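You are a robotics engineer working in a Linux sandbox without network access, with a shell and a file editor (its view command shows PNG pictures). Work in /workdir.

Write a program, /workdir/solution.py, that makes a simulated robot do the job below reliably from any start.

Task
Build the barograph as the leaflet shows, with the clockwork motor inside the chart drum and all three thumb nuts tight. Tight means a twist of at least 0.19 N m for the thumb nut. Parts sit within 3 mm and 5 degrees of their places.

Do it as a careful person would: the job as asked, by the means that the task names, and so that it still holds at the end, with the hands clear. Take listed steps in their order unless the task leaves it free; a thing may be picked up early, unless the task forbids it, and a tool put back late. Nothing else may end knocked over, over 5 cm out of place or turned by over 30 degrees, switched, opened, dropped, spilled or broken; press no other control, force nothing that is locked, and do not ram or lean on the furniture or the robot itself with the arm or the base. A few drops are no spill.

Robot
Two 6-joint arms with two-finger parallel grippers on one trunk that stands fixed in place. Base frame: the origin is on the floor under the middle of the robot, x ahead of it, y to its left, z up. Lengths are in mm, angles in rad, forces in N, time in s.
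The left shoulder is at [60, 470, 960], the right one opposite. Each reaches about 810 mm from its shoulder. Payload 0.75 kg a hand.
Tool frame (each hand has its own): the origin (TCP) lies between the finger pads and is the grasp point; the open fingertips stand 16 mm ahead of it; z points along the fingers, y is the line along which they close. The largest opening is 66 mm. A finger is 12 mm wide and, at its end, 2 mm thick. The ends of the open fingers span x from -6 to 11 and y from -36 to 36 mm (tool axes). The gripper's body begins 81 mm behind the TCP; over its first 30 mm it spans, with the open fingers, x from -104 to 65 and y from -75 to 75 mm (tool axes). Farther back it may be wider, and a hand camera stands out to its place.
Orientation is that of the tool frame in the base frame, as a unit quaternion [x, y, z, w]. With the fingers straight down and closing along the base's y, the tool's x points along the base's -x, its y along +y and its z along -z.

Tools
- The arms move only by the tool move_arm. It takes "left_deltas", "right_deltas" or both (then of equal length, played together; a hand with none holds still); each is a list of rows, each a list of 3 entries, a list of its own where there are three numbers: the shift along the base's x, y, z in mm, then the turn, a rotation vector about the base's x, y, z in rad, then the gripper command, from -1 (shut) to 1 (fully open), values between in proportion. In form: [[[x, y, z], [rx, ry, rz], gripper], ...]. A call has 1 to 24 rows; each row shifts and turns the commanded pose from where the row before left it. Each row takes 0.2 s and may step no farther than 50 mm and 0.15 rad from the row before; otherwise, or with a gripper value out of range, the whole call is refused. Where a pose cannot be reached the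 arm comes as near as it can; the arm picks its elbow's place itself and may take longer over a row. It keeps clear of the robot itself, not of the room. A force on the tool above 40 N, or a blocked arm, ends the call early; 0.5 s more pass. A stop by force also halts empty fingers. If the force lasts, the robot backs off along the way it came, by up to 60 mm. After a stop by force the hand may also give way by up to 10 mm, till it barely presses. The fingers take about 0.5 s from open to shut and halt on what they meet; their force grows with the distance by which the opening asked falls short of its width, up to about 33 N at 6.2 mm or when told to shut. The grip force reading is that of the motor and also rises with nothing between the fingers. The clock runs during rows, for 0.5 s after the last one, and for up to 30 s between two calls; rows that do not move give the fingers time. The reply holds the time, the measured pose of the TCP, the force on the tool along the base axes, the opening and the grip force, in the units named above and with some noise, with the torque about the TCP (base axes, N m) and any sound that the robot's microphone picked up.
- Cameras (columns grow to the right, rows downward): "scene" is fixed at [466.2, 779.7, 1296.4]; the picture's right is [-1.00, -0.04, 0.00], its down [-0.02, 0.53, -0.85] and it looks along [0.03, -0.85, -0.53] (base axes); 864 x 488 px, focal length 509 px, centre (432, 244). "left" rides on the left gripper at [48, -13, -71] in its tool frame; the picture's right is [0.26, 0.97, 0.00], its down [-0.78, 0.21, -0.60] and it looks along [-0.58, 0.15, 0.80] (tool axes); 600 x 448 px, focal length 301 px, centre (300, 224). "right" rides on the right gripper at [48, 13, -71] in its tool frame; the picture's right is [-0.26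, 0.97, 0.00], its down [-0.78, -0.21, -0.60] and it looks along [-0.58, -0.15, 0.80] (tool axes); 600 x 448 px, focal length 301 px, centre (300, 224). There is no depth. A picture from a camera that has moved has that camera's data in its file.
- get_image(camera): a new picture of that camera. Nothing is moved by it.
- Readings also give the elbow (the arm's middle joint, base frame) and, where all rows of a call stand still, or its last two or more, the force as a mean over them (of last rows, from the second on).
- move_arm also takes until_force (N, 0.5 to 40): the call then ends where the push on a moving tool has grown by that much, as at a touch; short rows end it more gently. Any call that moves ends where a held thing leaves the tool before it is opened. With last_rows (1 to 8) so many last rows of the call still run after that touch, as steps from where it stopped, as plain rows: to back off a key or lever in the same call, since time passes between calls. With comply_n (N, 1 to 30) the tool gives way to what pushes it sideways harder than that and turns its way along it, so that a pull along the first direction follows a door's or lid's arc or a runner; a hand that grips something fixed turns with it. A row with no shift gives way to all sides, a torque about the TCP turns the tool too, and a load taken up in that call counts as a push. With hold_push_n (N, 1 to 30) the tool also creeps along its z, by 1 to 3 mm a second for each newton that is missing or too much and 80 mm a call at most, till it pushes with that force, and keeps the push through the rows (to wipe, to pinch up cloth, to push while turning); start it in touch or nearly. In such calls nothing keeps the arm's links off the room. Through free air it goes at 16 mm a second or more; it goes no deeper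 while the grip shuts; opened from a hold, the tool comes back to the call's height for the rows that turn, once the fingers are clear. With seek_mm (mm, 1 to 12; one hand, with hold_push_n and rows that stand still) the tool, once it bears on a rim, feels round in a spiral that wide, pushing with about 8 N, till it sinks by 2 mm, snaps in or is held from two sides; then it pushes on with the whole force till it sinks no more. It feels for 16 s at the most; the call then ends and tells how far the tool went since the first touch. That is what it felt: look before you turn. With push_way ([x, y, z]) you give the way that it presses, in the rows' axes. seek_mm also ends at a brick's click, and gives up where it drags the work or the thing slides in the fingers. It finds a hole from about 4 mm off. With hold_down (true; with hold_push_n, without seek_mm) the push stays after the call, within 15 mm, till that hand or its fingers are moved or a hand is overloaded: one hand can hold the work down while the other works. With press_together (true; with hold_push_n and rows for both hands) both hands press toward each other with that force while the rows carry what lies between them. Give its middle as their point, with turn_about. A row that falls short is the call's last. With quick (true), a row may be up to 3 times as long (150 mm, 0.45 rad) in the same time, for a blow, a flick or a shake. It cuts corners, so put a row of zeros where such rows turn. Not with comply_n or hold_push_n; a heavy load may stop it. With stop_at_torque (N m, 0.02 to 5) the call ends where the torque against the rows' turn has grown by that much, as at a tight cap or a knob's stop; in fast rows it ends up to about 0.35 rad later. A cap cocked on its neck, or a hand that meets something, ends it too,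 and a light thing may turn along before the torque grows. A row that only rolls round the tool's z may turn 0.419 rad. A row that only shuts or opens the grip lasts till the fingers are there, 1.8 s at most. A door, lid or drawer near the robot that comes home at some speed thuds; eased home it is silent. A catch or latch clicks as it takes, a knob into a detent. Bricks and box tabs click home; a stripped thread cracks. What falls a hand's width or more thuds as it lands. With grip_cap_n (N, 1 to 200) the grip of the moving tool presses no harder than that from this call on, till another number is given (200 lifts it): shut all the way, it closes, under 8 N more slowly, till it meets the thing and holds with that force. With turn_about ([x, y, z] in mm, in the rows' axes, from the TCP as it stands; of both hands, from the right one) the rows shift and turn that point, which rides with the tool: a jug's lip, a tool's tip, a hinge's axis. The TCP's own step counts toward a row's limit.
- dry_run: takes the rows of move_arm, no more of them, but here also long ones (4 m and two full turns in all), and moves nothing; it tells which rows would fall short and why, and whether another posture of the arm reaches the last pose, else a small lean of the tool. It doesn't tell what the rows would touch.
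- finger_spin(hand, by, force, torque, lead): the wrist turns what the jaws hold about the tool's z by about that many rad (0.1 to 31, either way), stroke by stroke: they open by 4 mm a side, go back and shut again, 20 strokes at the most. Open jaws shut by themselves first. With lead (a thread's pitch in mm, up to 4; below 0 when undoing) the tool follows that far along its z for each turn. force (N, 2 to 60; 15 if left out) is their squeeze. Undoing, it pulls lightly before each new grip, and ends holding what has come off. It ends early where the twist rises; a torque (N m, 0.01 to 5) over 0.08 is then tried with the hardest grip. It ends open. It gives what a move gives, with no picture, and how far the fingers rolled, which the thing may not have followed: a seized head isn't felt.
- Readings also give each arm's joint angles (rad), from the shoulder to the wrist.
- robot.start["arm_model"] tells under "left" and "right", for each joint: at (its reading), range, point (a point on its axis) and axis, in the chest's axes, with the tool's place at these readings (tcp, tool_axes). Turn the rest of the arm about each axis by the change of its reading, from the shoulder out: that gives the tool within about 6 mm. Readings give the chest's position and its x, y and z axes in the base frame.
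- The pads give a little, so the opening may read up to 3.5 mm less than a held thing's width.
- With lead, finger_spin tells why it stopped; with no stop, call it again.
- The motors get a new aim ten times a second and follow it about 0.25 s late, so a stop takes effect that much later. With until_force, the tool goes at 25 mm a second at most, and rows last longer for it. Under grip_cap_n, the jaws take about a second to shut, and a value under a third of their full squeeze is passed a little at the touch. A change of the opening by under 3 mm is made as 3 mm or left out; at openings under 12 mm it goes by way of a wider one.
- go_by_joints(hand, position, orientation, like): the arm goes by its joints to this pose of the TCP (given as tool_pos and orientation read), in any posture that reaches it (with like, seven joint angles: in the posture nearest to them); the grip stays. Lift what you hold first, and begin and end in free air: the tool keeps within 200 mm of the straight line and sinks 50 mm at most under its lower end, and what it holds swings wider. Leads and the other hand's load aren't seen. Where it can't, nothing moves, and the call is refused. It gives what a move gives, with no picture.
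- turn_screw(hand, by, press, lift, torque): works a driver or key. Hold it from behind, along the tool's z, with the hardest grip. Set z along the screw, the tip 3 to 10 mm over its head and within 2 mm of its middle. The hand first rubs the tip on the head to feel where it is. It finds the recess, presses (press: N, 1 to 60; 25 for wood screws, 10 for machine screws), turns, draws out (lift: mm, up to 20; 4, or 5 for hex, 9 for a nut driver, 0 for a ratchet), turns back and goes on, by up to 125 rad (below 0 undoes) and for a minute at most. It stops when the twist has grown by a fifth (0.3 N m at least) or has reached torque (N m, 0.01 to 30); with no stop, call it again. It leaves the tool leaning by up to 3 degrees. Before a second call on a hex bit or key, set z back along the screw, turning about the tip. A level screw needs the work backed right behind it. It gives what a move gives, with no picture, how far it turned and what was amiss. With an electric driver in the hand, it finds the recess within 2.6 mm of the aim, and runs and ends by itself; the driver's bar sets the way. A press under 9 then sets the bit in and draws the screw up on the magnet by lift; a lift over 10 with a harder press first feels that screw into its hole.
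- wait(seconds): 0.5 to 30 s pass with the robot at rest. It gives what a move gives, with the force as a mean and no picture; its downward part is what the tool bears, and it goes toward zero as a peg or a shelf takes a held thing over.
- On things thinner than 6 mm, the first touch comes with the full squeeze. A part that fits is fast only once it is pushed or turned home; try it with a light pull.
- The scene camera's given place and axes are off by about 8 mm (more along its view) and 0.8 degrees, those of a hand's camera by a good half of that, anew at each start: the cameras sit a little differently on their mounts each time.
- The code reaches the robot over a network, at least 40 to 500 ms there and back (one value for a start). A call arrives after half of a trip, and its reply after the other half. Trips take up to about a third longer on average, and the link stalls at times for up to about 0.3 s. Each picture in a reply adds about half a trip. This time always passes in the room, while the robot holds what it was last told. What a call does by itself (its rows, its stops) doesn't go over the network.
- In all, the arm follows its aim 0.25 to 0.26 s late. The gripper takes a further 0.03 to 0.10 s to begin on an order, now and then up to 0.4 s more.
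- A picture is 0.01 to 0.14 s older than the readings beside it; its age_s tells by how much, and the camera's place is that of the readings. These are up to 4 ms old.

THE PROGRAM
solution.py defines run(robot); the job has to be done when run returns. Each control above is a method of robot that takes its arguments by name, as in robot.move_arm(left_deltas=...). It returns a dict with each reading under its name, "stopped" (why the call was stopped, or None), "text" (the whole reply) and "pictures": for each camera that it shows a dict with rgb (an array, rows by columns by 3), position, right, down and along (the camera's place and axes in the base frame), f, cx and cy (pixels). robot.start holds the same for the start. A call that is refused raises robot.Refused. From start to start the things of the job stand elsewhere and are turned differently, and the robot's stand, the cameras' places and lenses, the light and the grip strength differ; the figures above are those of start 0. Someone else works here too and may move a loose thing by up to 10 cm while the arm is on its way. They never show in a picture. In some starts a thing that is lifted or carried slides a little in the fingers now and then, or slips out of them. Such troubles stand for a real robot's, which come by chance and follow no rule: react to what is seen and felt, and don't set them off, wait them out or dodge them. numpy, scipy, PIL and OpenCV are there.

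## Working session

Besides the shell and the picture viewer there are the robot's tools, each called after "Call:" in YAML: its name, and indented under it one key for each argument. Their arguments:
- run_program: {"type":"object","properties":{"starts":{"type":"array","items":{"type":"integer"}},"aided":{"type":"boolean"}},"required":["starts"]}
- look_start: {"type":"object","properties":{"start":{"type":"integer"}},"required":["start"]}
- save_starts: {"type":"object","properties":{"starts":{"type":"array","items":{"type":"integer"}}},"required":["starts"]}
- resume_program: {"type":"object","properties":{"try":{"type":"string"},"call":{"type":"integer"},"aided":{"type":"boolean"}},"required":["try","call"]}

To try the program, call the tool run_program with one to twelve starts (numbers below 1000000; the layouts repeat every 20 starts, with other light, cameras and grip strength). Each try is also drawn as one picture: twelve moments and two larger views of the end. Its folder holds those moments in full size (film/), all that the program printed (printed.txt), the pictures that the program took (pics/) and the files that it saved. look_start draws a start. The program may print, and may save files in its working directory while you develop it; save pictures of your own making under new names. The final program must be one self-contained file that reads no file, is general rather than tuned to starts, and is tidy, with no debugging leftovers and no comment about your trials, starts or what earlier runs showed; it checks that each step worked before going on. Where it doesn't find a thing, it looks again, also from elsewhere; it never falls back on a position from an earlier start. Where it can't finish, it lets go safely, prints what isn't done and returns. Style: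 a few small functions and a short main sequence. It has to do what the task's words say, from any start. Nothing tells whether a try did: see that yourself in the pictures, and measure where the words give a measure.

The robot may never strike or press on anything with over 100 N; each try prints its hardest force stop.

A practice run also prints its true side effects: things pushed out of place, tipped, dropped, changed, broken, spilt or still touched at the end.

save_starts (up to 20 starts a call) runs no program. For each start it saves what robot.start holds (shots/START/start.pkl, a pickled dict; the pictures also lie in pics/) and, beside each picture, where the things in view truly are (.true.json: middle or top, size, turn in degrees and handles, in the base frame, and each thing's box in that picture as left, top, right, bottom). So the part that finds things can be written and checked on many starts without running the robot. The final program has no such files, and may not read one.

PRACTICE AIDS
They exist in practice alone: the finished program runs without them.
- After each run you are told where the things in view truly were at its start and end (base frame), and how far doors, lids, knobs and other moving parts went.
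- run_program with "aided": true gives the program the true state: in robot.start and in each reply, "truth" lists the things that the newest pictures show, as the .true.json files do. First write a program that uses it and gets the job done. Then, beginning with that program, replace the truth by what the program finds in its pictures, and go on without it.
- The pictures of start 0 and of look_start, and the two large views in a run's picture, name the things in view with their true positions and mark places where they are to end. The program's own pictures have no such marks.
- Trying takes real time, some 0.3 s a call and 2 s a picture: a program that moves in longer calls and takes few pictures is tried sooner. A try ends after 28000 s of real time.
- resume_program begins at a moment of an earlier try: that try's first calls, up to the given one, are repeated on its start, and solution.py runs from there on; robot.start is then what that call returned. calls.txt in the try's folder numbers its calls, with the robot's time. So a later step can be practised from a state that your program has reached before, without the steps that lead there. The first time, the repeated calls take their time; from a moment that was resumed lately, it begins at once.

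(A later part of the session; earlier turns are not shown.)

```bash
cd /workdir; wc -l src/*.py dev/*.py dev/*.sh; cat src/a_geo.py src/b_vis.py
```

```text
    86 src/a_geo.py
   181 src/b_vis.py
    71 src/c_shapes.py
   171 src/d_arm.py
    69 src/e_cal.py
    83 src/f_find.py
    65 src/f_plan.py
   351 src/g_work.py
    10 src/z_run.py
    31 dev/arm0.py
    50 dev/ba.py
    32 dev/base0.py
    98 dev/eng0.py
    14 dev/fit0.py
    25 dev/geom.py
   123 dev/hook.py
    44 dev/kcal.py
    37 dev/kin.py
    34 dev/lib.py
    14 dev/mont.py
    14 dev/t.py
    23 dev/t10.py
    15 dev/t11.py
    12 dev/t12.py
    34 dev/t13.py
    22 dev/t2.py
    22 dev/t3.py
    29 dev/t4.py
    37 dev/t5.py
    27 dev/t6.py
    24 dev/t7.py
    12 dev/t8.py
    25 dev/t9.py
    36 dev/tracks.py
     3 dev/tru.py
    46 dev/tune.py
    14 dev/x1.py
    10 dev/x10.py
    36 dev/x2.py
    25 dev/x3.py
    28 dev/x4.py
    11 dev/x5.py
    46 dev/x6.py
     7 dev/x7.py
     4 dev/x8.py
    12 dev/x9.py
    12 dev/zoom.py
     6 dev/mk.sh
     2 dev/o.sh
  2183 total
from collections import namedtuple

import cv2
import numpy as np
from numpy.linalg import inv, norm
from scipy.optimize import least_squares, nnls
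from scipy.spatial import ConvexHull
from scipy.spatial.transform import Rotation

X, Y, Z = np.eye(3)
DEG = np.pi / 180


# ---------------------------------------------------------------- poses (4 x 4, mm)

def pose(place=(0, 0, 0), turn=(0, 0, 0)):
    """Pose(s) from a place and a rotation vector."""
    place, turn = np.broadcast_arrays(np.asarray(place, float), np.asarray(turn, float))
    out = np.zeros(place.shape[:-1] + (4, 4))
    out[..., :3, :3] = Rotation.from_rotvec(turn.reshape(-1, 3).copy()).as_matrix().reshape(place.shape + (3,))
    out[..., :3, 3], out[..., 3, 3] = place, 1
    return out


def spin(axis, angle):
    return pose(turn=np.multiply.outer(angle, axis))


def from_six(six):
    return pose(six[..., :3], six[..., 3:])


def to_six(frame):
    return np.concatenate([frame[..., :3, 3], Rotation.from_matrix(frame[..., :3, :3]).as_rotvec()], -1)


def carry(frame, points):
    return np.asarray(points) @ np.swapaxes(frame[..., :3, :3], -1, -2) + frame[..., None, :3, 3]


def upright(frame):
    return pose(frame[:3, 3], yaw(frame) * Z)


def yaw(frame):
    return np.arctan2(frame[1, 0], frame[0, 0])


def doubt(*sigmas):
    return np.diag(np.square(sigmas))


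def tool_pose(place, heading, lean):
    """Fingers down, then leaning forward by `lean` toward the compass `heading`; they close level."""
    return pose(place, heading * Z) @ spin(Y, np.pi - lean)


# ---------------------------------------------------------------- the arms' geometry

UPPER_ARM, FOREARM, HAND, ELBOW_OFFSET = 305.9, 300.0, 199.7, 0.1974
SHOULDER = {'left': np.array([60, 470, 960.]), 'right': np.array([60, -470, 960.])}
MIRROR = {'left': -1, 'right': 1}


def forward(side, joints):
    """Tool pose(s) at these six joint angles."""
    q, s = np.moveaxis(joints, -1, 0), MIRROR[side]
    return (pose(SHOULDER[side]) @ spin(Z, s * q[0]) @ spin(Y, q[1] + ELBOW_OFFSET) @ pose(UPPER_ARM * Z)
            @ spin(Y, q[2] - ELBOW_OFFSET) @ pose(FOREARM * Z) @ spin(Z, s * q[3]) @ spin(Y, q[4])
            @ spin(Z, s * q[5]) @ pose(HAND * Z))


def wrist(side, tool):
    return tool[..., :3, 3] - HAND * tool[..., :3, 2] - SHOULDER[side]


def backward(side, tool):
    """Joint angles (elbow up) for tool pose(s)."""
    w, s = wrist(side, tool), MIRROR[side]
    bend = np.arccos(np.clip(((w * w).sum(-1) - UPPER_ARM**2 - FOREARM**2) / (2 * UPPER_ARM * FOREARM), -1, 1))
    waist = np.arctan2(w[..., 1], w[..., 0])
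    rise = (np.arctan2(norm(w[..., :2], axis=-1), w[..., 2])
            - np.arctan2(FOREARM * np.sin(bend), UPPER_ARM + FOREARM * np.cos(bend)))
    m = np.moveaxis(inv(spin(Z, waist) @ spin(Y, rise + bend)) @ tool, (-2, -1), (0, 1))
    return np.stack([s * waist, rise - ELBOW_OFFSET, bend + ELBOW_OFFSET, s * np.arctan2(m[1, 2], m[0, 2]),
                     np.arccos(m[2, 2].clip(-1, 1)), s * np.arctan2(m[2, 1], -m[2, 0])], -1)

# ---------------------------------------------------------------- shapes made of convex solids

ANY, ON_RED, RED, DARK = range(4)   # an outline shows as any change, or as this relative change of colour
TINTS = np.array([[0, 0, 0], [-3, 3, 0], [3, -3, 0], [-.6, -.6, -.6]], 'f4')


class Solid:
    """A convex body: corners, face planes, and points along its edges with the faces that meet there."""

    def __init__(self, corners, tint=ANY, show='all'):
        hull = ConvexHull(corners)
        self.corners, self.planes = hull.points, np.unique(hull.equations.round(4), axis=0)
        self.tint, self.show = tint, show
        face, corner = np.nonzero(hull.neighbors > np.arange(len(hull.neighbors))[:, None])
        one, two = hull.equations[face, :3], hull.equations[hull.neighbors[face, corner], :3]
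        a, b = (hull.points[hull.simplices[face, (corner + k) % 3]] for k in (1, 2))
        kind = np.where(abs(a - b)[:, 2] > 0.01, 'side', np.where(a[:, 2] > hull.points[:, 2].mean(), 'top', 'foot'))
        count = np.ceil(norm(a - b, axis=1) / 4).astype(int)
        count *= ((one * two).sum(1) < 0.9999) & np.array([show == 'all' or k in show for k in kind])
        i = np.repeat(np.arange(len(count)), count)
        along = (np.arange(len(i)) - np.repeat(np.cumsum(count) - count, count) + 0.5) / count[i]
        self.edges = np.c_[a[i] + along[:, None] * (b - a)[i], one[i], two[i],
                           norm(a - b, axis=1)[i] / count[i], np.full(len(i), tint)]

    def moved(self, frame):
        return Solid(carry(frame, self.corners), self.tint, self.show)


def rod(radius, z0, z1, at=(0, 0), top_radius=None, **looks):
    a = np.linspace(0, 2 * np.pi, 24 + 4 * int(radius / 5), endpoint=False)
    return Solid(np.vstack([np.c_[at[0] + r * np.cos(a), at[1] + r * np.sin(a), z + 0 * a]
                            for r, z in ((radius, z0), (top_radius or radius, z1))]), **looks)


def block(half_x, half_y, z0, z1, at=(0, 0), rounding=0, **looks):
    corner = np.unique(rounding * (1 - np.array([X, Y, Z, *(1 - np.eye(3)) / 2**0.5])), axis=0)
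    return Solid([(at[0] + x * (half_x - a), at[1] + y * (half_y - b), z)
                  for x in (-1, 1) for y in (-1, 1) for a, b, c in corner for z in (z0 + c, z1 - c)], **looks)


def outline(shape, eye):
    """The edge points of a shape that are seen from `eye`: place, direction, length, tint."""
    e = np.vstack([s.edges for s in shape])
    one, two = (((eye - e[:, :3]) * e[:, k:k + 3]).sum(1) > 0 for k in (3, 6))
    crease = ((e[:, 3:6] * e[:, 6:9]).sum(1) < 0.8) & (e[:, 10] < ON_RED)
    way = np.cross(e[:, 3:6], e[:, 6:9]) * np.where(one, 1, -1)[:, None]
    e = np.c_[e[:, :3], way / norm(way, axis=1, keepdims=True), e[:, 9:]][(one != two) | (one & crease)]
    for s in shape:
        at_point = e[:, :3] @ s.planes[:, :3].T + s.planes[:, 3] + 0.1
        slope = s.planes[:, :3] @ eye + s.planes[:, 3] + 0.1 - at_point
        crossing = -at_point / np.where(abs(slope) < 1e-9, 1e-9, slope)
        e = e[np.where(slope < 0, crossing, 0).max(1).clip(0) >= np.where(slope >= 0, crossing, 1).min(1)]
    return e


# ---------------------------------------------------------------- fitting a shape to a picture

COS, SIN = (f(np.arange(16, dtype='f4') * np.pi / 8) for f in (np.cos, np.sin))


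def contrast(change, tint):
    grey = change.mean(-1, keepdims=True)
    return np.where(tint.any(-1), (change * tint).sum(-1).clip(0), norm(2 * change - grey, axis=-1))


class View:
    """A picture as colour gradients, with a mask of what the fingers and their load leave free."""

    def __init__(self, picture):
        self.rgb, self.focal = picture['rgb'], float(picture['f'])
        self.middle = float(picture['cx']) - 0.5, float(picture['cy']) - 0.5
        smooth, self.level = (cv2.GaussianBlur(self.rgb.astype('f4') + 20, (0, 0), blur) for blur in (0.9, 2))
        self.slopes = [cv2.Sobel(smooth, -1, dx, 1 - dx, scale=1 / 8) for dx in (1, 0)]
        self.free = np.pad(np.ones(np.array(self.rgb.shape[:2]) - 6, 'f4'), 3)
        self.fields = {}

    def pixels(self, points):
        return points[..., :2] / points[..., 2:].clip(3) * self.focal + self.middle

    def cover(self, solids, frame, margin):
        for s in solids:
            hull = cv2.convexHull(self.pixels(carry(frame, s.corners)).round().astype('i4'))
            cv2.fillConvexPoly(self.free, hull, 0)
            cv2.polylines(self.free, [hull], True, 0, 2 * margin)
        self.fields = {}

    def project(self, edges, frame):
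        """Pixel, inward normal and weight of each edge point, for pose(s) in the camera's frame."""
        rows = np.moveaxis(frame[..., :3, :], -2, 0).astype(edges.dtype)
        (x, y, z), (dx, dy, dz) = rows[..., :3] @ edges[:, :3].T + rows[..., 3:], rows[..., :3] @ edges[:, 3:6].T
        z = z.clip(3)
        x, y = x / z, y / z
        nx, ny = dy - y * dz, x * dz - dx
        size = np.sqrt(nx * nx + ny * ny) + 1e-9
        return (np.moveaxis([x * self.focal + self.middle[0], y * self.focal + self.middle[1]], 0, -1),
                np.moveaxis([nx / size, ny / size], 0, -1), (size / z * edges[:, 6] * (self.focal / 4)).clip(0, 1))

    def edge_strength(self, tint):
        """How much edge lies at each pixel, from 0 to 1, for 16 directions."""
        across, down = (slope.reshape(-1, 3).T / self.level.reshape(-1, 3).T for slope in self.slopes)
        if tint == ANY:
            a, d = (2 * slope - slope.mean(0) for slope in (across, down))
            e = np.sqrt(abs(np.c_[COS**2, 2 * COS * SIN, SIN**2] @ [(a * a).sum(0), (a * d).sum(0), (d * d).sum(0)]))
        else:
            e = (np.c_[COS, SIN] @ [TINTS[tint] @ across, TINTS[tint] @ down]).clip(0)
        e = [(e[k] - 1.5 * np.maximum(e[k - 4], e[k - 12])).clip(0)**2 for k in range(16)]
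        return [(one / (one + 0.06**2)).reshape(self.free.shape) * self.free for one in e]

    def field(self, tint, blur):
        """How much more edge than usual lies near each pixel (or coarser cell), for 16 directions."""
        if (tint, 0) not in self.fields:
            self.fields[tint, 0] = self.edge_strength(tint)
        if (tint, blur) not in self.fields:
            cell = (blur + 1) // 2
            free, *planes = (cv2.resize(plane, None, None, 1 / cell, 1 / cell, cv2.INTER_AREA)
                             for plane in [self.free * blur**0.5] + self.fields[tint, 0])
            near = (cv2.GaussianBlur(plane, (0, 0), blur / cell) for plane in planes)
            self.fields[tint, blur] = np.array([(n - cv2.blur(n, (8 * blur // cell + 1,) * 2)) * free for n in near])
        return self.fields[tint, blur]

    def score(self, edges, frames, blur):
        """For each pose: the edge found along the outline, and the length of outline in sight."""
        found, seen, cell = np.zeros(len(frames)), np.zeros(len(frames)), (blur + 1) // 2
        for tint in np.unique(edges[:, 7]):
            at, normal, weight = self.project(edges[edges[:, 7] == tint].astype('f4'), frames)
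            col, row = ((at[..., k] + 0.5).clip(0, self.free.shape[1 - k] - 4).astype('i4') for k in (0, 1))
            way = (cv2.phase(normal[..., 0], normal[..., 1]) * (8 / np.pi) + 0.5).astype('i4') & 15
            weight *= self.free[row, col]
            found += (self.field(int(tint), blur)[way, row // cell, col // cell] * weight).sum(1)
            seen += weight.sum(1)
        return found, seen

    def search(self, shape, frame, basis, seed=0):
        """The likeliest offset, in units of `basis`, found by sampling ever closer round the best guesses."""
        rng, edges = np.random.default_rng(seed), outline(shape, inv(frame)[:3, 3])
        share = min(1, 200 / len(edges))
        edges = edges[rng.random(len(edges)) < share]
        guesses = rng.normal(size=(4000, len(basis)))
        for blur in (8, 8, 4, 4, 2, 2, 1):
            merit = self.score(edges, frame @ from_six(guesses @ basis), blur)[0] - 0.2 * share * (guesses**2).sum(1)
            best = guesses[np.argsort(-merit)[:40]]
            steps = rng.multivariate_normal(0 * best[0], 0.4 * np.cov(best.T) + 1e-5 * np.eye(len(basis)), 1200)
            guesses = np.vstack([best, best[rng.integers(40, size=1200)] + steps * rng.uniform(.2, 1, (1200, 1))])
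        return best[0]

    def nearest_edges(self, at, normal, tints, reach):
        """For each point: how far along its normal the best edge lies, how clear it is, and if it is in sight."""
        steps = np.arange(-reach, reach + 0.1, 0.5)
        change = 0
        for side in (-1.5, 0, 1.5):
            p = (at[:, None] + steps[:, None] * normal[:, None] + side * normal[:, None, ::-1] * [1, -1]).astype('f4')
            change += sum(cv2.remap(self.slopes[k], p, None, cv2.INTER_LINEAR) * normal[:, None, k:k + 1] for k in (0, 1))
        free = cv2.remap(self.free, p, None, cv2.INTER_NEAREST).min(1)
        level = cv2.remap(self.level, p, None, cv2.INTER_LINEAR, borderMode=cv2.BORDER_REPLICATE).mean(1, keepdims=True)
        g = contrast(change / level / 3, TINTS[tints.astype(int), None])
        a, b, c = g[:, :-2], g[:, 1:-1], g[:, 2:]
        clear = b**2 / (b**2 + 0.04**2) * ((b > a) & (b >= c))
        offset = steps[1:-1] + (0.25 * (a - c) / np.minimum(a - 2 * b + c, -1e-6)).clip(-1, 1)
        pick = np.arange(len(at)), np.argmax(clear * np.exp(-(steps[1:-1] / reach)**2), 1)
        return offset[pick], clear[pick], free

    def fit(self, shape, frame, spread, wide=False, seed=0):
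        """Fits a shape's pose in the camera's frame, given a guess and its covariance (in the shape's axes).
        Returns the pose, its covariance and the share of the visible outline that lies on edges."""
        basis = np.linalg.cholesky(spread + 1e-12 * np.eye(6)).T
        x = self.search(shape, frame, basis, seed) if wide else np.zeros(6)
        for reach in (3, 3, 2, 2, 2) if wide else (6, 5, 4, 3, 3, 2, 2):
            now = frame @ from_six(x @ basis)
            edges = outline(shape, inv(now)[:3, 3])
            at, normal, weight = self.project(edges, now)
            offset, clear, free = self.nearest_edges(at, normal, edges[:, 7], reach)
            nudged = self.project(edges, frame @ from_six((x + 1e-3 * np.eye(6)) @ basis))[0]
            slope, step = ((nudged - at) * normal).sum(-1).T / 1e-3, np.zeros(6)
            for _ in range(6):
                trust = weight * free * clear / (1 + ((offset - slope @ step) / (0.4 * reach))**2)**2
                firmness = slope.T @ (slope * trust[:, None]) + np.eye(6)
                step = np.linalg.solve(firmness, slope.T @ (trust * offset) - x)
            x = x + step
        return frame @ from_six(x @ basis), basis.T @ inv(firmness) @ basis, trust.sum() / ((weight * free).sum() + 8)
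```

```bash
cd /workdir; cat src/c_shapes.py src/d_arm.py
```

```text
# ---------------------------------------------------------------- the kit (origins: middle of the underside)

RODS = [(20, y) for y in (33, -25, -83)]
SPINDLE, WELL, POST = (3, 103), (45, -128), (-45, -105)
PLATE = 30
PLINTH = [block(78, 159.9, 5, 27.1, rounding=5, tint=RED), block(66.5, 148, 29.1, 29.3, tint=ON_RED),
          rod(13.8, PLATE, 38.3, RODS[1], 9.9), rod(35.9, PLATE, 33, SPINDLE, tint=DARK),
          rod(3.9, 33, 78.3, SPINDLE, show='top side'), rod(16.2, PLATE, 39.5, WELL),
          rod(8.3, PLATE, 56.2, POST), block(4.05, 4.05, 56, 67.8, POST)]
for place, height in zip(RODS, (144, 112, 144)):
    PLINTH += [rod(2.95, PLATE, height - 2, place, show='side'), rod(2.95, height - 2, height, place, 2, show='top side')]
PLINTH += [rod(3, PLATE, 30.4, place, show='top') for place in ((-58, -140), (-58, 140), (58, 140))]


def bore(radius, z, at=(0, 0), tint=DARK):
    return rod(radius, z, z + 0.1, at, tint=tint, show='top')


class Part:
    """A thing's shape, the width and the height at which it is gripped, and where it was last seen."""

    def __init__(self, name, shape, width=0, grip=0, long=False):
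        self.name, self.shape, self.width, self.grip, self.long = name, shape, width, grip, long
        self.height = max(s.corners[:, 2].max() for s in shape)
        self.pose = None


def kit():
    """The loose parts, the easiest to recognise first."""
    lying = pose(21 * Z, -np.pi / 2 * X)
    return [Part('drum', [rod(32.9, 0, 78, show=''), rod(33.15, 6, 72), rod(32.9, 78, 80, top_radius=30.9),
                          rod(10.8, 80, 96.6)], 21, 88),
            Part('motor', [rod(28.9, 0.4, 31.4), rod(21.4, 31, 33, show='top'), rod(10.7, 33, 48), bore(4.2, 48)], 21, 42),
            Part('beam', [block(10.9, 71.9, 0, 8, tint=DARK), *[bore(3.35, 8, (0, y), ANY) for y in (58, -58)]], 22, 3, True),
            Part('bottle', [rod(11.9, 0.8, 28.1), rod(11.9, 28.1, 34, top_radius=7.2, show='side'),
                            rod(7.4, 34, 45, show='side foot'), rod(7.4, 45, 46, top_radius=6.4, show='top side')], 24, 22),
            *[Part('pillar', [rod(8.9, 0, 92), bore(3.3, 92)], 18, 72) for _ in range(2)],
            *[Part('nut', [rod(7.5, 0, 4, show='side foot'), rod(12.8, 4, 13.9), bore(3.3, 13.9, tint=ANY)], 26, 9) for _ in range(3)],
            *[Part('capsule', [rod(26, 1.5, 10.5), bore(3.5, 11.7)], 52, 6) for _ in range(5)],
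            Part('pen', [block(8.1, 8, 0, 26)] + [s.moved(lying) for s in (
                rod(1.45, 8, 210), rod(1.7, -23, -8), rod(8.9, -41, -23), rod(7.9, -42, -41, top_radius=8.9))], 16, 14, True)]


# Where a part goes on the plinth; heights of its underside: when it enters, when it is let go, and in the end.
Seat = namedtuple('Seat', 'part place entry release height')
MOVEMENT = [Seat('bottle', WELL, 39.5, PLATE, PLATE),
            *[Seat('capsule', RODS[1], 112, max(80, height), height) for height in 38.3 + 12 * np.arange(5)],
            Seat('nut', RODS[1], 112, 104.3, 98.3),
            *[Seat('pillar', place, 144, PLATE, PLATE) for place in RODS[::2]],
            Seat('beam', RODS[1], 144, 122, 122),
            *[Seat('nut', place, 144, 136, 130) for place in RODS[::-2]]]
RECORDER = [Seat('motor', SPINDLE, 78.3, 33, 33), Seat('drum', SPINDLE, 64, 33, 33), Seat('pen', POST, 67.8, 56, 56)]
SPARE = Seat('any', (-40, 20), PLATE, PLATE, PLATE)     # a free spot on the plate that both arms reach


def fingers(opening, whole=False):
    """Both fingers in the tool's frame: their straight ends, or all that the hand's camera sees of them."""
    cuts = [[(-0.64, 9.2, 0, 1.9, 16.3), (-18.1, 19.9, 4.7, 23.6, -35)]]
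    if whole:
        cuts += [[(-18.1, 19.9, 4.7, 23.6, -35), (-27, 33, 2, 50, -50), (-27, 33, 2, 50, -60)]]
    return [Solid([(x, side * (y + opening / 2), z) for x0, x1, y0, y1, z in piece for x in (x0, x1) for y in (y0, y1)],
                  DARK, 'top side') for piece in cuts for side in (1, -1)]


def hand(opening):
    """The room that the gripper takes up, in the tool's frame."""
    cuts = (-6, 11, 3, 16.3), (-33, 30, 42, -81)
    return [Solid([(x, side * (y + opening / 2), z) for x0, x1, y1, z in cuts for x in (x0, x1) for y in (0, y1)])
            for side in (1, -1)] + [block(38, 75, -200, -81), block(84.5, 36, -200, -81, (-19.5, 0)),
                                    block(16, 30, -81, -68, (49, 0))]


# ---------------------------------------------------------------- one arm

OPEN, REACH = 66, 592
TABLE = 740
CLEAR = TABLE + 160     # a height above all that stands on the table
LAG = np.array([[2, 44, 13, 2, 5, 2], [-2, 4, -1, -2, -3, -2]]) / 1000   # joint minus command: falling, rising


class Trouble(Exception):
    """A step did not work."""


class Arm:
    """An arm commanded joint by joint, so that each joint's friction can be allowed for."""

    def __init__(self, robot, side):
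        self.robot, self.side = robot, side
        self.offsets, self.mount, self.given_mount = np.zeros(6), None, None
        self.opening, self.held, self.rising = OPEN, None, np.ones(6, bool)
        self.note(robot.start)

    def note(self, reply):
        self.reply, self.width = reply, reply[self.side + '_grip_width']
        self.read = pose(reply[self.side + '_tool_pos'], Rotation.from_quat(reply[self.side + '_orientation']).as_rotvec())
        self.joints = backward(self.side, self.read) + self.offsets
        self.tool = forward(self.side, self.joints)

    def command(self, joints, lag):
        """The reading to ask for, so that the joints come to rest where they are wanted."""
        return joints - self.offsets - lag * [1, norm(wrist(self.side, forward(self.side, joints))[:2]) / 490, 1, 1, 1, 1]

    def relax(self):
        """Stays where it is without pushing. Stops and opening under load alter the command; this sets it anew."""
        self.want = self.peak = self.joints
        self.aim = self.command(self.joints, LAG.mean(0))
        tool = within_reach(self.side, forward(self.side, self.aim), REACH + 11)
        self.aim = backward(self.side, tool)
        self.note(self.robot.go_by_joints(hand=self.side, position=tool[:3, 3].tolist(),
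                                          orientation=Rotation.from_matrix(tool[:3, :3]).as_quat().tolist(),
                                          like=list(self.reply[self.side + '_joint angles'])))

    def rows(self, path):
        """Rows that take the joints along a path."""
        rows, grip = [], 2 * self.opening / OPEN - 1
        for self.want in path:
            self.peak = np.where(self.rising == (self.want > self.peak), self.want, self.peak)
            turns = abs(self.want - self.peak) > 0.0015
            self.rising, self.peak = self.rising ^ turns, np.where(turns, self.want, self.peak)
            aim = self.command(self.want, np.where(self.rising, LAG[1], LAG[0]))
            old, new = forward(self.side, np.array([self.aim, aim]))
            shift, turn = (new - old)[:3, 3], to_six(new @ inv(old))[3:]
            count = int(max(norm(shift) / 48, norm(turn) / 0.145)) + 1
            rows += [[(shift / count).tolist(), (turn / count).tolist(), grip]] * count
            self.aim = aim
        return rows

    def follow(self, tools, rest=1):
        path = list(backward(self.side, np.array(tools)))
        drive({self: self.rows(path + path[-1:] * rest)})

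    def go(self, goal, pace=45):
        """Moves straight through free air, at most `pace` mm a row and easing out, to near a pose."""
        for _ in range(2):
            self.want = self.peak = self.joints
            shift, turn = (goal - self.tool)[:3, 3], to_six(goal @ inv(self.tool))[3:]
            count = int(1.5 * max(norm(shift), 300 * norm(turn)) / pace) + 1
            self.follow([pose(self.tool[:3, 3] + t * shift, t * turn) @ pose(turn=to_six(self.tool)[3:])
                         for t in np.sin(np.arange(1, count + 1) / count * np.pi / 2)])
            if norm((self.tool - goal)[:3, 3]) < 20:
                return
            self.relax()
        raise Trouble(f'the {self.side} arm does not get to {goal[:3, 3].round()}')

    def travel(self, goal):
        """Up, across above everything, and to a pose."""
        height = CLEAR + (20 if self.held is None else norm(self.held[:3, 3]))
        for tool in (self.tool, goal):
            tool = within_reach(self.side, pose(max(0, height - tool[2, 3]) * Z) @ tool)
            if norm(tool - self.tool) > 12:
                self.go(tool, 35)
        if norm(goal - tool) > 1 or norm((goal - self.tool)[:3, :3]) > 0.1:
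            self.go(goal, 20)

    def park(self):
        goal = tool_pose((330, -MIRROR[self.side] * 400, 1000), 0, 10 * DEG)
        if norm(goal - self.tool) > 40:
            self.travel(goal)

    def shift(self, by, pace=3, turn=0 * Z, about=0 * Z):
        """Shifts and turns the last command, so that joints that keep their way follow closely."""
        tool, count = forward(self.side, self.want), int(max(norm(by), 150 * norm(turn)) / pace) + 1
        self.follow([pose(about + t * by, t * turn) @ pose(-about) @ tool for t in np.arange(1, count + 1) / count])

    def creep(self, by, pace, turn, about, slack):
        """Like shift, but uses the slack (mm and rad, by axis) so that no joint has to turn back."""
        start, way = self.want, np.where(self.rising, 1, -1)
        nudged = forward(self.side, start + 1e-5 * np.diag(way)) @ inv(forward(self.side, start))
        steps, misfit = nnls((to_six(pose(-about) @ nudged @ pose(about)) / 1e-5 / slack).T, np.r_[by, turn] / slack)
        if misfit > 2.5:
            return self.shift(by, pace, turn, about)
        count = int(norm(by) / pace) + 1
        self.follow(forward(self.side, start + np.outer(np.arange(1, count + 1) / count, way * steps)))

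    def set_opening(self, opening):
        self.opening = float(min(opening, OPEN))
        drive({self: [[[0, 0, 0], [0, 0, 0], 2 * self.opening / OPEN - 1]]})

    def grip(self, width):
        self.set_opening(0)
        if not -4.5 < self.width - width < 2.5:
            raise Trouble(f'the {self.side} hand closed to {self.width:.0f} mm instead of {width} mm')

    def let_go(self, opening):
        self.relax()
        self.held = None
        self.set_opening(opening)
        self.relax()

    def look(self, masked=True):
        """A picture, with the camera's pose, the tool's pose and the joints as read."""
        picture = self.robot.get_image(camera=self.side)['pictures'][self.side]
        given = pose(picture['position'], Rotation.from_matrix(
            np.transpose([picture[k] for k in ('right', 'down', 'along')])).as_rotvec())
        if self.mount is None:
            self.mount = self.given_mount = inv(self.read) @ given
        view = View(picture)
        view.read = backward(self.side, given @ inv(self.given_mount))
        view.tool = forward(self.side, view.read + self.offsets)
        view.camera = view.tool @ self.mount
        if masked:
            self.hide_fingers(view)
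        return view

    def hide_fingers(self, view):
        view.cover(fingers(self.width, whole=True), inv(self.mount), 3)

    def look_at(self, target, heading, lean, distance, roll=0, masked=True):
        """A picture with a point between the open fingertips, from `distance` or as near as the arm reaches."""
        mirror = MIRROR[self.side] * DEG
        tool = tool_pose((0, 0, 0), mirror * heading, lean * DEG) @ spin(Z, mirror * roll)
        eye = (self.mount if self.mount is not None else pose((48, 0, -71)))[:3, 3]
        ray = tool[:3, :3] @ ((8, 0, 16) - eye)
        tool[:3, 3] = target - tool[:3, :3] @ eye - distance * ray / norm(ray)
        tool[2, 3] = max(tool[2, 3], CLEAR + 20)
        self.opening = OPEN
        self.travel(within_reach(self.side, tool, REACH - 7))
        self.follow([forward(self.side, self.want)], rest=0)
        return self.look(masked)


def within_reach(side, tool, reach=REACH):
    """The pose, drawn in toward the shoulder as far as the arm needs."""
    w = wrist(side, tool)
    return pose(-w * [1, 1, 0] * max(0, 1 - np.sqrt(reach**2 - w[2]**2) / norm(w[:2]))) @ tool


def drive(rows):
    """Plays the rows of one arm, or of both together."""
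    count = max(map(len, rows.values()))
    for first in range(0, count, 24):
        robot = next(iter(rows)).robot
        reply = robot.move_arm(**{arm.side + '_deltas': (own + [[[0, 0, 0], [0, 0, 0], own[-1][2]]] * count)
                                  [first:min(first + 24, count)] for arm, own in rows.items()})
        for arm in rows:
            arm.note(reply)
        if reply['stopped']:
            for arm in rows:
                arm.relax()
            raise Trouble(reply['stopped'])
```

```bash
cd /workdir; cat src/e_cal.py src/f_find.py
```

```text
# ---------------------------------------------------------------- calibration on the plinth and the fingers

ARM_DOUBT = np.array([.03, .01, .01, .06, .015, .035, 6, 6, 6, .008, .008, .008])    # joints, camera mount
VIEWPOINTS = [(15, 28, 350, 0), (35, 20, 290, 20), (20, 40, 360, 60), (75, 45, 370, 60), (75, 20, 300, -20),
              (75, 25, 320, -40), (10, 35, 390, -60)]   # heading, lean, distance, roll


class Calibration:
    """Least squares for the plinth's place and heading, and each arm's joint offsets and camera mount."""

    def __init__(self, arms):
        self.arms, self.sightings = arms, []
        self.prior = np.r_[45, 60, 0.08, ARM_DOUBT, ARM_DOUBT]
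        self.x, self.spread = np.zeros(27), np.diag(self.prior**2)

    def plinth(self, x):
        return pose((565 + x[0], -50 + x[1], TABLE), x[2] * Z)

    def expect(self, x, arm, joints):
        """The pose in the arm's camera of the plinth (or, without joints, of the fingers)."""
        own = x[3 + 12 * self.arms.index(arm):][:12]
        mount = from_six(own[6:]) @ arm.given_mount
        return inv(mount) if joints is None else inv(forward(arm.side, joints + own[:6]) @ mount) @ self.plinth(x)

    def misfits(self, x):
        return [root @ to_six(back @ self.expect(x, arm, joints)) for arm, joints, back, root in self.sightings]

    def add(self, view, arm, shape, joints, noise):
        guess = self.expect(self.x, arm, joints)
        slope = np.array([to_six(inv(guess) @ self.expect(self.x + 1e-5 * e, arm, joints)) for e in np.eye(27)]) / 1e-5
        for seed in range(3):
            found, spread, share = view.fit(shape, guess, 2 * slope.T @ self.spread @ slope + 9 * noise, True, seed)
            if share > 0.4:
                self.sightings.append((arm, joints, inv(found), inv(np.linalg.cholesky(2 * spread + noise))))
                self.solve()
                return True
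        return False

    def solve(self):
        result = least_squares(lambda x: np.concatenate(self.misfits(x) + [x / self.prior]), self.x,
                               loss='soft_l1', f_scale=2, x_scale=self.prior, max_nfev=12)
        self.x, self.spread = result.x, inv(result.jac.T @ result.jac)
        for arm, own in zip(self.arms, self.x[3:].reshape(2, 12)):
            if arm.given_mount is not None:
                arm.offsets, arm.mount = own[:6], from_six(own[6:]) @ arm.given_mount
                arm.note(arm.reply)

    def look_round(self, arm, farther):
        """Looks at the plinth from several sides. Returns how often it was found."""
        seen = 0
        for heading, lean, distance, roll in VIEWPOINTS:
            view = arm.look_at(self.plinth(self.x)[:3, 3] + 50 * Z, heading, lean, distance + farther, roll, False)
            if seen < 3:
                self.add(view, arm, fingers(arm.width), None, doubt(.15, .15, .15, .002, .002, .002))
            arm.hide_fingers(view)
            seen += self.add(view, arm, PLINTH, view.read, doubt(.4, .4, .4, .0015, .0015, .0015))
        arm.park()
        return seen


def calibrate(arms):
    """Calibrates both arms and their cameras. Returns the plinth's pose."""
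    for farther in (0, 30, 60):
        fit = Calibration(arms)
        if all(fit.look_round(arm, farther) >= 5 for arm in arms):
            return fit.plinth(fit.x)
    raise Trouble('the plinth is not found')


# ---------------------------------------------------------------- finding things

CELL = 48
FOUND = 0.3     # the share of an outline that has to lie on edges


def locate(view, thing, spread, wider=None):
    """Refits a thing's pose to a picture; a search farther off has to do clearly better. Tells whether it was found."""
    guess = inv(view.camera) @ thing.pose
    found, _, share = view.fit(thing.shape, guess, spread)
    for seed, (reach, lead) in enumerate(((spread, 0.03), (6 * spread if wider is None else wider, 0.06))):
        other, _, better = view.fit(thing.shape, guess, reach, True, seed)
        if better > share + lead:
            found, share = other, better
    if share > FOUND:
        thing.pose = view.camera @ found
    return share > FOUND


def best_of(views, trials, blur):
    """For each trial (part, pose, offsets from it): the offset pose whose outline lies best on edges in all views."""
    sums = [np.zeros((2, len(offsets))) for _, _, offsets in trials]
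    for view in views:
        for total, (part, middle, offsets) in zip(sums, trials):
            frame = inv(view.camera) @ middle
            if (abs(view.pixels(frame[:3, 3]) - view.middle) < np.add(view.middle, 30)).all():
                edges = outline(part.shape, inv(frame)[:3, 3])
                edges = edges[norm(edges[:, :2], axis=1) < 75]
                stride = len(edges) // 60 + 1
                total += stride * np.array(view.score(edges[::stride], frame @ offsets, blur))
        view.fields.clear()
    merits = [found / (seen + 25) for found, seen in sums]
    return [(m.max(), part, middle @ offsets[m.argmax()]) for m, (part, middle, offsets) in zip(merits, trials)]


def candidates(views, kinds, middles):
    """Merit, part and pose of what may stand about, the best first: a grid search, then a fine one at each peak."""
    steps, trials, rng = np.arange(2 - CELL / 2, CELL / 2, 4), [], np.random.default_rng(0)
    for part in kinds:
        yaws = np.arange(-40, 41, 5) * DEG if part.long else [0]
        grid = from_six(np.array([(x, y, 0, 0, 0, angle) for x in steps for y in steps for angle in yaws]))
        trials += [(part, pose(middle), grid) for middle in middles]
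    peaks = sorted(best_of(views, trials, 3), key=lambda peak: -peak[0])
    peaks = [peak for part in kinds for peak in [peak for peak in peaks if peak[1] is part][:40]]
    for blur, scale in ((2, 1), (1, 0.5), (1, 0.2)):
        peaks = best_of(views, [(part, frame, from_six(rng.normal(size=(400, 6)) * scale * [3, 3, 3, 0, 0, .04 * part.long]))
                                for _, part, frame in peaks], blur)
    return sorted(peaks, key=lambda peak: -peak[0])


def footprint(part, frame):
    """Points along the middle of a part, and its half width."""
    corners = np.vstack([s.corners for s in part.shape])
    radius = corners[:, 0].max()
    along = np.linspace(corners[:, 1].min() + radius, corners[:, 1].max() - radius, 20)
    return carry(frame, np.outer(along, Y))[:, :2], radius


def overlap(one, two):
    return norm(one[0][:, None] - two[0], axis=-1).min() < one[1] + two[1] - 6


def find_parts(views, parts, middles):
    """Gives each part the best pose that no other part takes up, or None."""
    found, taken = candidates(views, {part.name: part for part in parts}.values(), middles), []
    for part in parts:
        part.pose = next((frame for merit, kind, frame in found if kind.name == part.name and merit > 0.085
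                          and not any(overlap(footprint(part, frame), other) for other in taken)), None)
        if part.pose is not None:
            taken.append(footprint(part, part.pose))


def room_in_front(views, plinth):
    """The distance from the plinth's front to the table's edge."""
    edge = outline([block(0.01, 260, -0.1, 0, show='top')], 300 * Z)
    shifts = from_six(np.array([(-78 - gap, 0, 0, 0, 0, angle) for gap in range(20, 200) for angle in np.arange(-4, 4.1, .5) * DEG]))
    merits = 0
    for view in views:
        merits += view.score(edge, inv(view.camera) @ pose(plinth[:3, 3]) @ shifts, 2)[0]
        view.fields.clear()
    return -78 - shifts[merits.argmax(), 0, 3]
```

```bash
cd /workdir; cat src/f_plan.py src/z_run.py; cat dev/mk.sh dev/hook.py dev/x10.py dev/x8.py dev/o.sh
```

```text
# ---------------------------------------------------------------- choosing how to hold things

PAD = np.array([3.5, 0, 10])    # the point of the tool that is set on a part's grip point
HEADINGS, LEANS = np.arange(-120, 121, 7.5) * DEG, np.arange(0, 53, 2.5) * DEG


def grip_pose(point, heading, lean):
    tool = spin(Z, heading) @ spin(Y, np.pi - np.asarray(lean))
    tool[..., :3, 3] = point - tool[..., :3, :3] @ PAD
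    return tool


def tip_depth(lean):
    """How far the fingertips reach below the grip point."""
    return 5.7 * np.sin(lean) + 6.3 * np.cos(lean)


def grip_point(part, frame, lean):
    """Where to grip a part: as low as it asks, but with the fingertips off the board."""
    floor = min(frame[2, 3], TABLE + 8) if frame[2, 3] < TABLE + 22 else frame[2, 3]
    return np.r_[frame[:2, 3], max(frame[2, 3] + part.grip, floor + tip_depth(lean) + 1.5)]


def play(held, *sigmas):
    """The covariance of a held part's pose, from how far it may shift and turn about the pads in the tool's axes."""
    motions = to_six(inv(held) @ pose(PAD) @ from_six(1e-4 * np.diag(sigmas)) @ pose(-PAD) @ held) / 1e-4
    return motions.T @ motions


def surface(things):
    """Points on the things, in the base frame."""
    return np.vstack([carry(t.pose, np.vstack([s.corners, s.edges[:, :3]])) for t in things for s in t.shape])


def grip_costs(side, point, moves, opening, obstacles, headings):
    """For each lean and heading, how awkward it is to grip at `point` and make each of the straight moves."""
    tools = grip_pose(point, headings[None], LEANS[:, None])
    near = obstacles[(norm((obstacles - point)[:, :2], axis=1) < 220) & (obstacles[:, 2] > point[2] - 12)]
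    near = np.unique((near / 2).round() * 2, axis=0)
    solids, room = hand(min(opening, OPEN)), np.full(tools.shape[:2], 12.)
    stretch = np.max([norm(wrist(side, pose(move) @ tools), axis=-1) for move in [0 * Z, *moves]], 0)
    for index in zip(*np.nonzero(stretch < REACH + 5)):
        points = carry(inv(tools[index]), near)
        room[index] = min([(points @ s.planes[:, :3].T + s.planes[:, 3]).max(1).min(initial=12) for s in solids]
                          + [carry(tools[index], s.corners)[:, 2].min() - TABLE - 14 for s in solids[2:]])
    _, _, _, roll, pitch, twist = np.moveaxis(abs(backward(side, tools)), -1, 0)
    return (np.where(stretch < REACH + 5, (stretch - REACH + 12).clip(0)**2 / 40, np.inf) + (12 - room)**2 / 6
            + 4 * LEANS[:, None] + twist + 100 * (0.5 - pitch).clip(0) + 100 * (roll - 1.7).clip(0))


Plan = namedtuple('Plan', 'cost arm part lean pick_heading seat_heading')


def plan(arm, part, seat, plinth, obstacles):
    """One lean for picking and fitting, so that the part stays upright, and a heading for each."""
    tables, choices = [], []
    for frame, rise, opening in ((part.pose, part.height - part.grip + 35, part.width + 20),
                                 (plinth @ pose((*seat.place, seat.release)), seat.entry + 38 - seat.release, part.width + 10)):
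        choices.append(np.array([yaw(frame) + MIRROR[arm.side] * np.pi / 2]) if part.long else HEADINGS)
        tables.append(grip_costs(arm.side, grip_point(part, frame, 0.6), [rise * Z], opening, obstacles, choices[-1]))
    total = sum(table.min(1) for table in tables)
    best = total.argmin()
    return Plan(total[best], arm, part, LEANS[best], *(c[table[best].argmin()] for c, table in zip(choices, tables)))


def run(robot):
    bench, seats = Bench(robot), MOVEMENT + RECORDER
    try:
        assemble(bench, seats)
        print('The barograph is built.')
    except (Trouble, robot.Refused) as trouble:
        print('Not done:', ', '.join(seat.part for seat in seats))
        bench.recover(trouble)
#!/bin/bash
# usage: mk.sh experiment.py [checkpoint.pkl ...]
cd /workdir; cat src/[a-y]_*.py dev/hook.py $1 > solution.py; shift
echo "SAVED=[]" >> solution.py
for f in "$@"; do echo "SAVED.append('$(base64 -w0 $f)')" >> solution.py; done
python3 -m py_compile solution.py && wc -l solution.py

# ---- development hooks
import sys, pickle, time, re
SEEN = set()
np.set_printoptions(precision=2, suppress=True, linewidth=200)
LOG = []; COUNT = [0]; CALLS = [0]; SHARES = []; MOVED = [0]
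def draw(v, shape, T, txt=''):
    im = v.rgb[..., ::-1].copy(); im[v.free == 0] = im[v.free == 0] * .8 + [30, 0, 0]
    e = outline(shape, inv(T)[:3, 3]); at, n, w = v.project(e, T); off, cl, fr = v.nearest_edges(at, n, e[:, 7], 2)
    for i, p in enumerate(at):
        if np.abs(p).max() < 2000: cv2.circle(im, tuple(np.rint(p * 8).astype(int).tolist()), 5, (255, 255, 0) if not fr[i] else (0, 255, 0) if abs(off[i]) < .8 and cl[i] > .3 else (0, 0, 255), -1, cv2.LINE_AA, 3)
    im = im[::-1, ::-1].copy(); cv2.putText(im, txt, (4, 14), 0, .5, (0, 255, 255)); return im
_fit = View.fit
def _fit2(self, shape, frame, spread, *a, **k):
    out = _fit(self, shape, frame, spread, *a, **k); COUNT[0] += 1
    who = sys._getframe(1).f_code.co_name; SHARES.append(round(float(out[2]), 2)); MOVED[0] = to_six(inv(frame) @ out[0]) * [1, 1, 1, 57, 57, 57]
    print('   fit %03d pic %d %s n=%d share %.2f moved' % (COUNT[0], self.number, who, len(shape), out[2]), to_six(inv(frame) @ out[0]) * [1, 1, 1, 57, 57, 57], 'sd', np.sqrt(np.diag(out[1])) * [1, 1, 1, 57, 57, 57])
    if who != 'add' and (who == 'confirm' or len(a) and a[0] and (out[2] < .4 or COUNT[0] % 12 < 2)): cv2.imwrite('fit%04d.jpg' % COUNT[0], draw(self, shape, out[0], '%d pic %d %s %.2f' % (COUNT[0], self.number, who, out[2])), [1, 80])
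    return out
View.fit = _fit2
_look = Arm.look
def _look2(self, *a, **k):
    v = _look(self, *a, **k); v.number = len(LOG)
    LOG.append(dict(kind='pic', side=self.side, png=cv2.imencode('.jpg', v.rgb, [1, 97, cv2.IMWRITE_JPEG_SAMPLING_FACTOR, cv2.IMWRITE_JPEG_SAMPLING_FACTOR_444])[1], camera=v.camera, tool=v.tool, mount=self.mount, width=self.width, read=v.read, truth=self.robot.truth, call=CALLS[0]))
    return v
Arm.look = _look2
class Spy:
    def __init__(s, robot): s.r, s.start, s.Refused, s.truth = robot, robot.start, robot.Refused, robot.start.get('truth')
    def __getattr__(s, name):
        def call(**kw):
            rep = getattr(s.r, name)(**kw); CALLS[0] += 1
            if name == 'get_image': s.truth = rep.get('truth')
            if rep.get('stopped'): print('   STOPPED', CALLS[0], rep['stopped'])
            new = set()
            for l in rep.get('text', '').split('\n'):
                key = re.sub(r'[-+0-9.,\[\] ]+', ' ', l)
                if any(w in l.lower() for w in ('sound', 'thud', 'click', 'crack', 'hear', 'short', 'reach')) or (name != 'get_image' and SEEN and key not in SEEN and 'mean force' not in l and 'joints allow' not in l): print('   TEXT', CALLS[0], l[:400])
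                new.add(key)
            if name == 'move_arm': SEEN.update(new)
            return rep
        return call
def truth(robot, name):
    t = robot.truth; t = t['things'] if isinstance(t, dict) else t
    return [(x['centre'], x['yaw'], x['tilt']) for x in t or [] if name in x['name']]
def state(a): return '%s call %d t %.0f at %s F %s M %s w %.1f f %.1f' % (a.side, CALLS[0], a.reply['t'], a.tool[:3, 3], np.array(a.reply[a.side + '_wrist_force']), np.array(a.reply[a.side + '_moment']), a.width, a.reply[a.side + '_finger_force'])
def checkpoint(name, b, **more):
    print('CHECKPOINT', name, 'call', CALLS[0])
    pickle.dump(dict(call=CALLS[0], arms=[{k: v for k, v in a.__dict__.items() if k not in ('robot', 'reply')} for a in b.arms], home=b.home, room=b.room, P=b.plinth.pose,
        loose=[(p.name, p.pose) for p in b.loose], **more), open('cp_%s.pkl' % name, 'wb'))
def restore(robot):
    import base64
    b = Bench(robot); cp = min((pickle.loads(base64.b64decode(x)) for x in SAVED), key=lambda c: sum(norm(a.read - d['read']) for a, d in zip(b.arms, c['arms']))); b.cp = cp; CALLS[0] = cp['call']; b.home, b.room, b.plinth.pose = cp['home'], cp['room'], cp['P']
    for a, d in zip(b.arms, cp['arms']): a.__dict__.update(d); a.note(robot.start)
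    b.loose = []
    for n, p in cp['loose']: q = next(k for k in kit() if k.name == n); q.pose = p; b.loose.append(q)
    seats = MOVEMENT + RECORDER
    for s in seats[:cp['done']]: b.plinth.shape = b.plinth.shape + [x.moved(pose((*s.place, s.height))) for x in next(k for k in kit() if k.name == s.part).shape]
    return b, seats[cp['done']:]
def wrap(cls, name, after=None, before=None):
    f = getattr(cls, name)
    def g(self, *a, **k):
        if before: before(self, *a)
        out = f(self, *a, **k)
        if after: after(self, out, *a)
        return out
    setattr(cls, name, g)
DONE = lambda b: 15 - len(b.loose)
def _survey(b, out, *a):
    print('survey room', b.room, 'call', CALLS[0])
    for p in b.loose:
        t = [np.array(x['centre']) for e in LOG[-12:] for x in e['truth'] or [] if NAMES[p.name] in x['name']]
        print('  ', p.name, None if p.pose is None else (p.pose[:3, 3].round(1), round(yaw(p.pose) / DEG, 1), t and min((p.pose[:2, 3] - c[:2] for c in t), key=norm).round(0)))
    checkpoint('survey%d' % CALLS[0], b, done=DONE(b))
wrap(Bench, 'survey', _survey)
wrap(Bench, 'choose', lambda b, o, s, n: print('==', n, s.place, o.arm.side, 'cost %.1f lean %.0f h %.0f %.0f' % (o.cost, o.lean / DEG, o.pick_heading / DEG, o.seat_heading / DEG), 'call', CALLS[0]))
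wrap(Bench, 'pick', lambda b, o, a, p, *r: print(' picked', state(a), 'held', a.held[:3, 3], 'from', p.pose[:3, 3]))
SEAT = [None]
wrap(Bench, 'enter', before=lambda b, a, p, s, *r: SEAT.__setitem__(0, s))
CREEP = []
_nnls = nnls
def nnls(*a):
    o = _nnls(*a); CREEP[:] = [round(o[1], 1)]; return o
def _measure(b, now, a, p):
    LOG[-1].update(part=p.name, part_pose=p.pose, plinth=b.plinth.pose, done=DONE(b))
    print('  m', len(LOG) - 1, now[:3, 3] - (*SEAT[0].place, SEAT[0].entry), 'tilt', now[:2, 2] / DEG, 'yaw %.1f' % (yaw(now) / DEG) if p.long else '', 'held', (inv(a.tool) @ p.pose)[:3, 3], 'w %.1f' % a.width, 'q', SHARES[-6:], CREEP)
wrap(Bench, 'measure', _measure)
wrap(Bench, 'confirm', lambda b, o, a, p, pl, h: print(' confirmed', SHARES[-3:], MOVED[0], tr(a.robot, NAMES[p.name], pl)))
wrap(Bench, 'build', lambda b, o, s: checkpoint('%02d' % DONE(b), b, done=DONE(b)))
wrap(Bench, 'move_plinth', lambda b, o, g: (print('plinth', b.plinth.pose[:3, 3], yaw(b.plinth.pose) / DEG, 'goal', g[:3, 3], truth(b.arms[0].robot, 'plinth')), checkpoint('moved%02d' % DONE(b), b, done=DONE(b))))
TW = []
wrap(Wrench, 'turn_to', lambda w, o, a: TW.append(o))
wrap(Wrench, 'stroke', before=lambda *a: TW.clear())
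wrap(Wrench, 'stroke', lambda w, o, *a: print('  stroke %.2f' % o, np.array(TW), 'w %.1f' % w.arm.width, 'err', w.error(), 'bias', w.bias, 'nut z %.1f' % (w.nut.pose[2, 3] - TABLE), 'lean %.0f' % (w.lean / DEG), [(c[2] - 747, y) for c, y, t in truth(w.arm.robot, 'nut') if norm(c[:2] - w.nut.pose[:2, 3]) < 25]))
wrap(Calibration, 'look_round', lambda c, o, a, f: print('cal', a.side, o, to_six(c.plinth(c.x))[[0, 1, 5]], np.array([norm(m) for m in c.misfits(c.x)]).round(1)))
_drive = drive
def drive(rows):
    try: _drive(rows)
    finally:
        f = sys._getframe(1); names = []
        while f and len(names) < 5: names.append(f.f_code.co_name); f = f.f_back
        for a in rows: JOINTS.append(dict(side=a.side, call=CALLS[0], who=names, aim=a.aim + a.offsets, want=a.want, joints=a.joints, rising=a.rising, rows=len(rows[a]), held=a.held is not None, F=a.reply[a.side + '_wrist_force'], M=a.reply[a.side + '_moment'], w=a.width, real=time.time(), cpu=time.process_time(), t=a.reply['t']))
JOINTS = []
wrap(Bench, 'recover', before=lambda b, t: print('!! TROUBLE', t, 'pic', len(LOG), 'fit', COUNT[0], [state(a) for a in b.arms]))
wrap(Bench, 'build', before=lambda b, s: print('-- real %.0f cpu %.0f' % (time.time() - T0, time.process_time())))
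T0 = time.time()
def stop_at_trouble():
    def rec(self, trouble): raise RuntimeError(trouble)
    Bench.recover = rec
def run(robot):
    sys.stdout = open('out.txt', 'w', buffering=1); t0 = time.time(); c0 = time.process_time()
    try: main(Spy(robot))
    except Exception:
        import traceback; traceback.print_exc(file=sys.stdout)
    finally:
        print('real %.0f s cpu %.0f s calls %d pics %d' % (time.time() - t0, time.process_time() - c0, CALLS[0], len(LOG)))
        pickle.dump(LOG, open('log.pkl', 'wb')); pickle.dump(JOINTS, open('joints.pkl', 'wb')); sys.stdout.close(); sys.stdout = sys.__stdout__
NAMES = dict(drum='drum', motor='motor', capsule='capsule', beam='beam', pillar='pillar', pen='pen arm', bottle='bottle', nut='nut')
def tr(robot, name, place):
    pl = truth(robot, 'plinth')
    if not pl: return truth(robot, name)
    F = inv(pose((*pl[0][0][:2], 740), (pl[0][1] + 90) * DEG * Z))
    o = [(carry(F, [c])[0] - (*place, 0), y, t) for c, y, t in truth(robot, name)]
    return ' '.join('%s yaw %s tilt %s;' % (c.round(1), y, t) for c, y, t in o if norm(c[:2]) < 110), pl[0][:2]
def main(robot):
    b, seats = Bench(robot), MOVEMENT + RECORDER
    rec = Bench.recover; n = [0]
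    def limited(self, t):
        n[0] += 1
        if n[0] > 4: raise RuntimeError(t)
        rec(self, t)
    Bench.recover = limited
    assemble(b, seats)
    print('BUILT')
def main(robot):
    stop_at_trouble()
    b, seats = restore(robot)
    for s in (seats[:-3] if b.cp['done'] else RECORDER): b.build(s)
#!/bin/bash
d=${1:-$(ls -d /workdir/runs/* | tail -1)}; grep -v '^   fit' $d/out.txt | sed 's/np.float64//g; s/  */ /g' | cut -c1-${W:-200}
```

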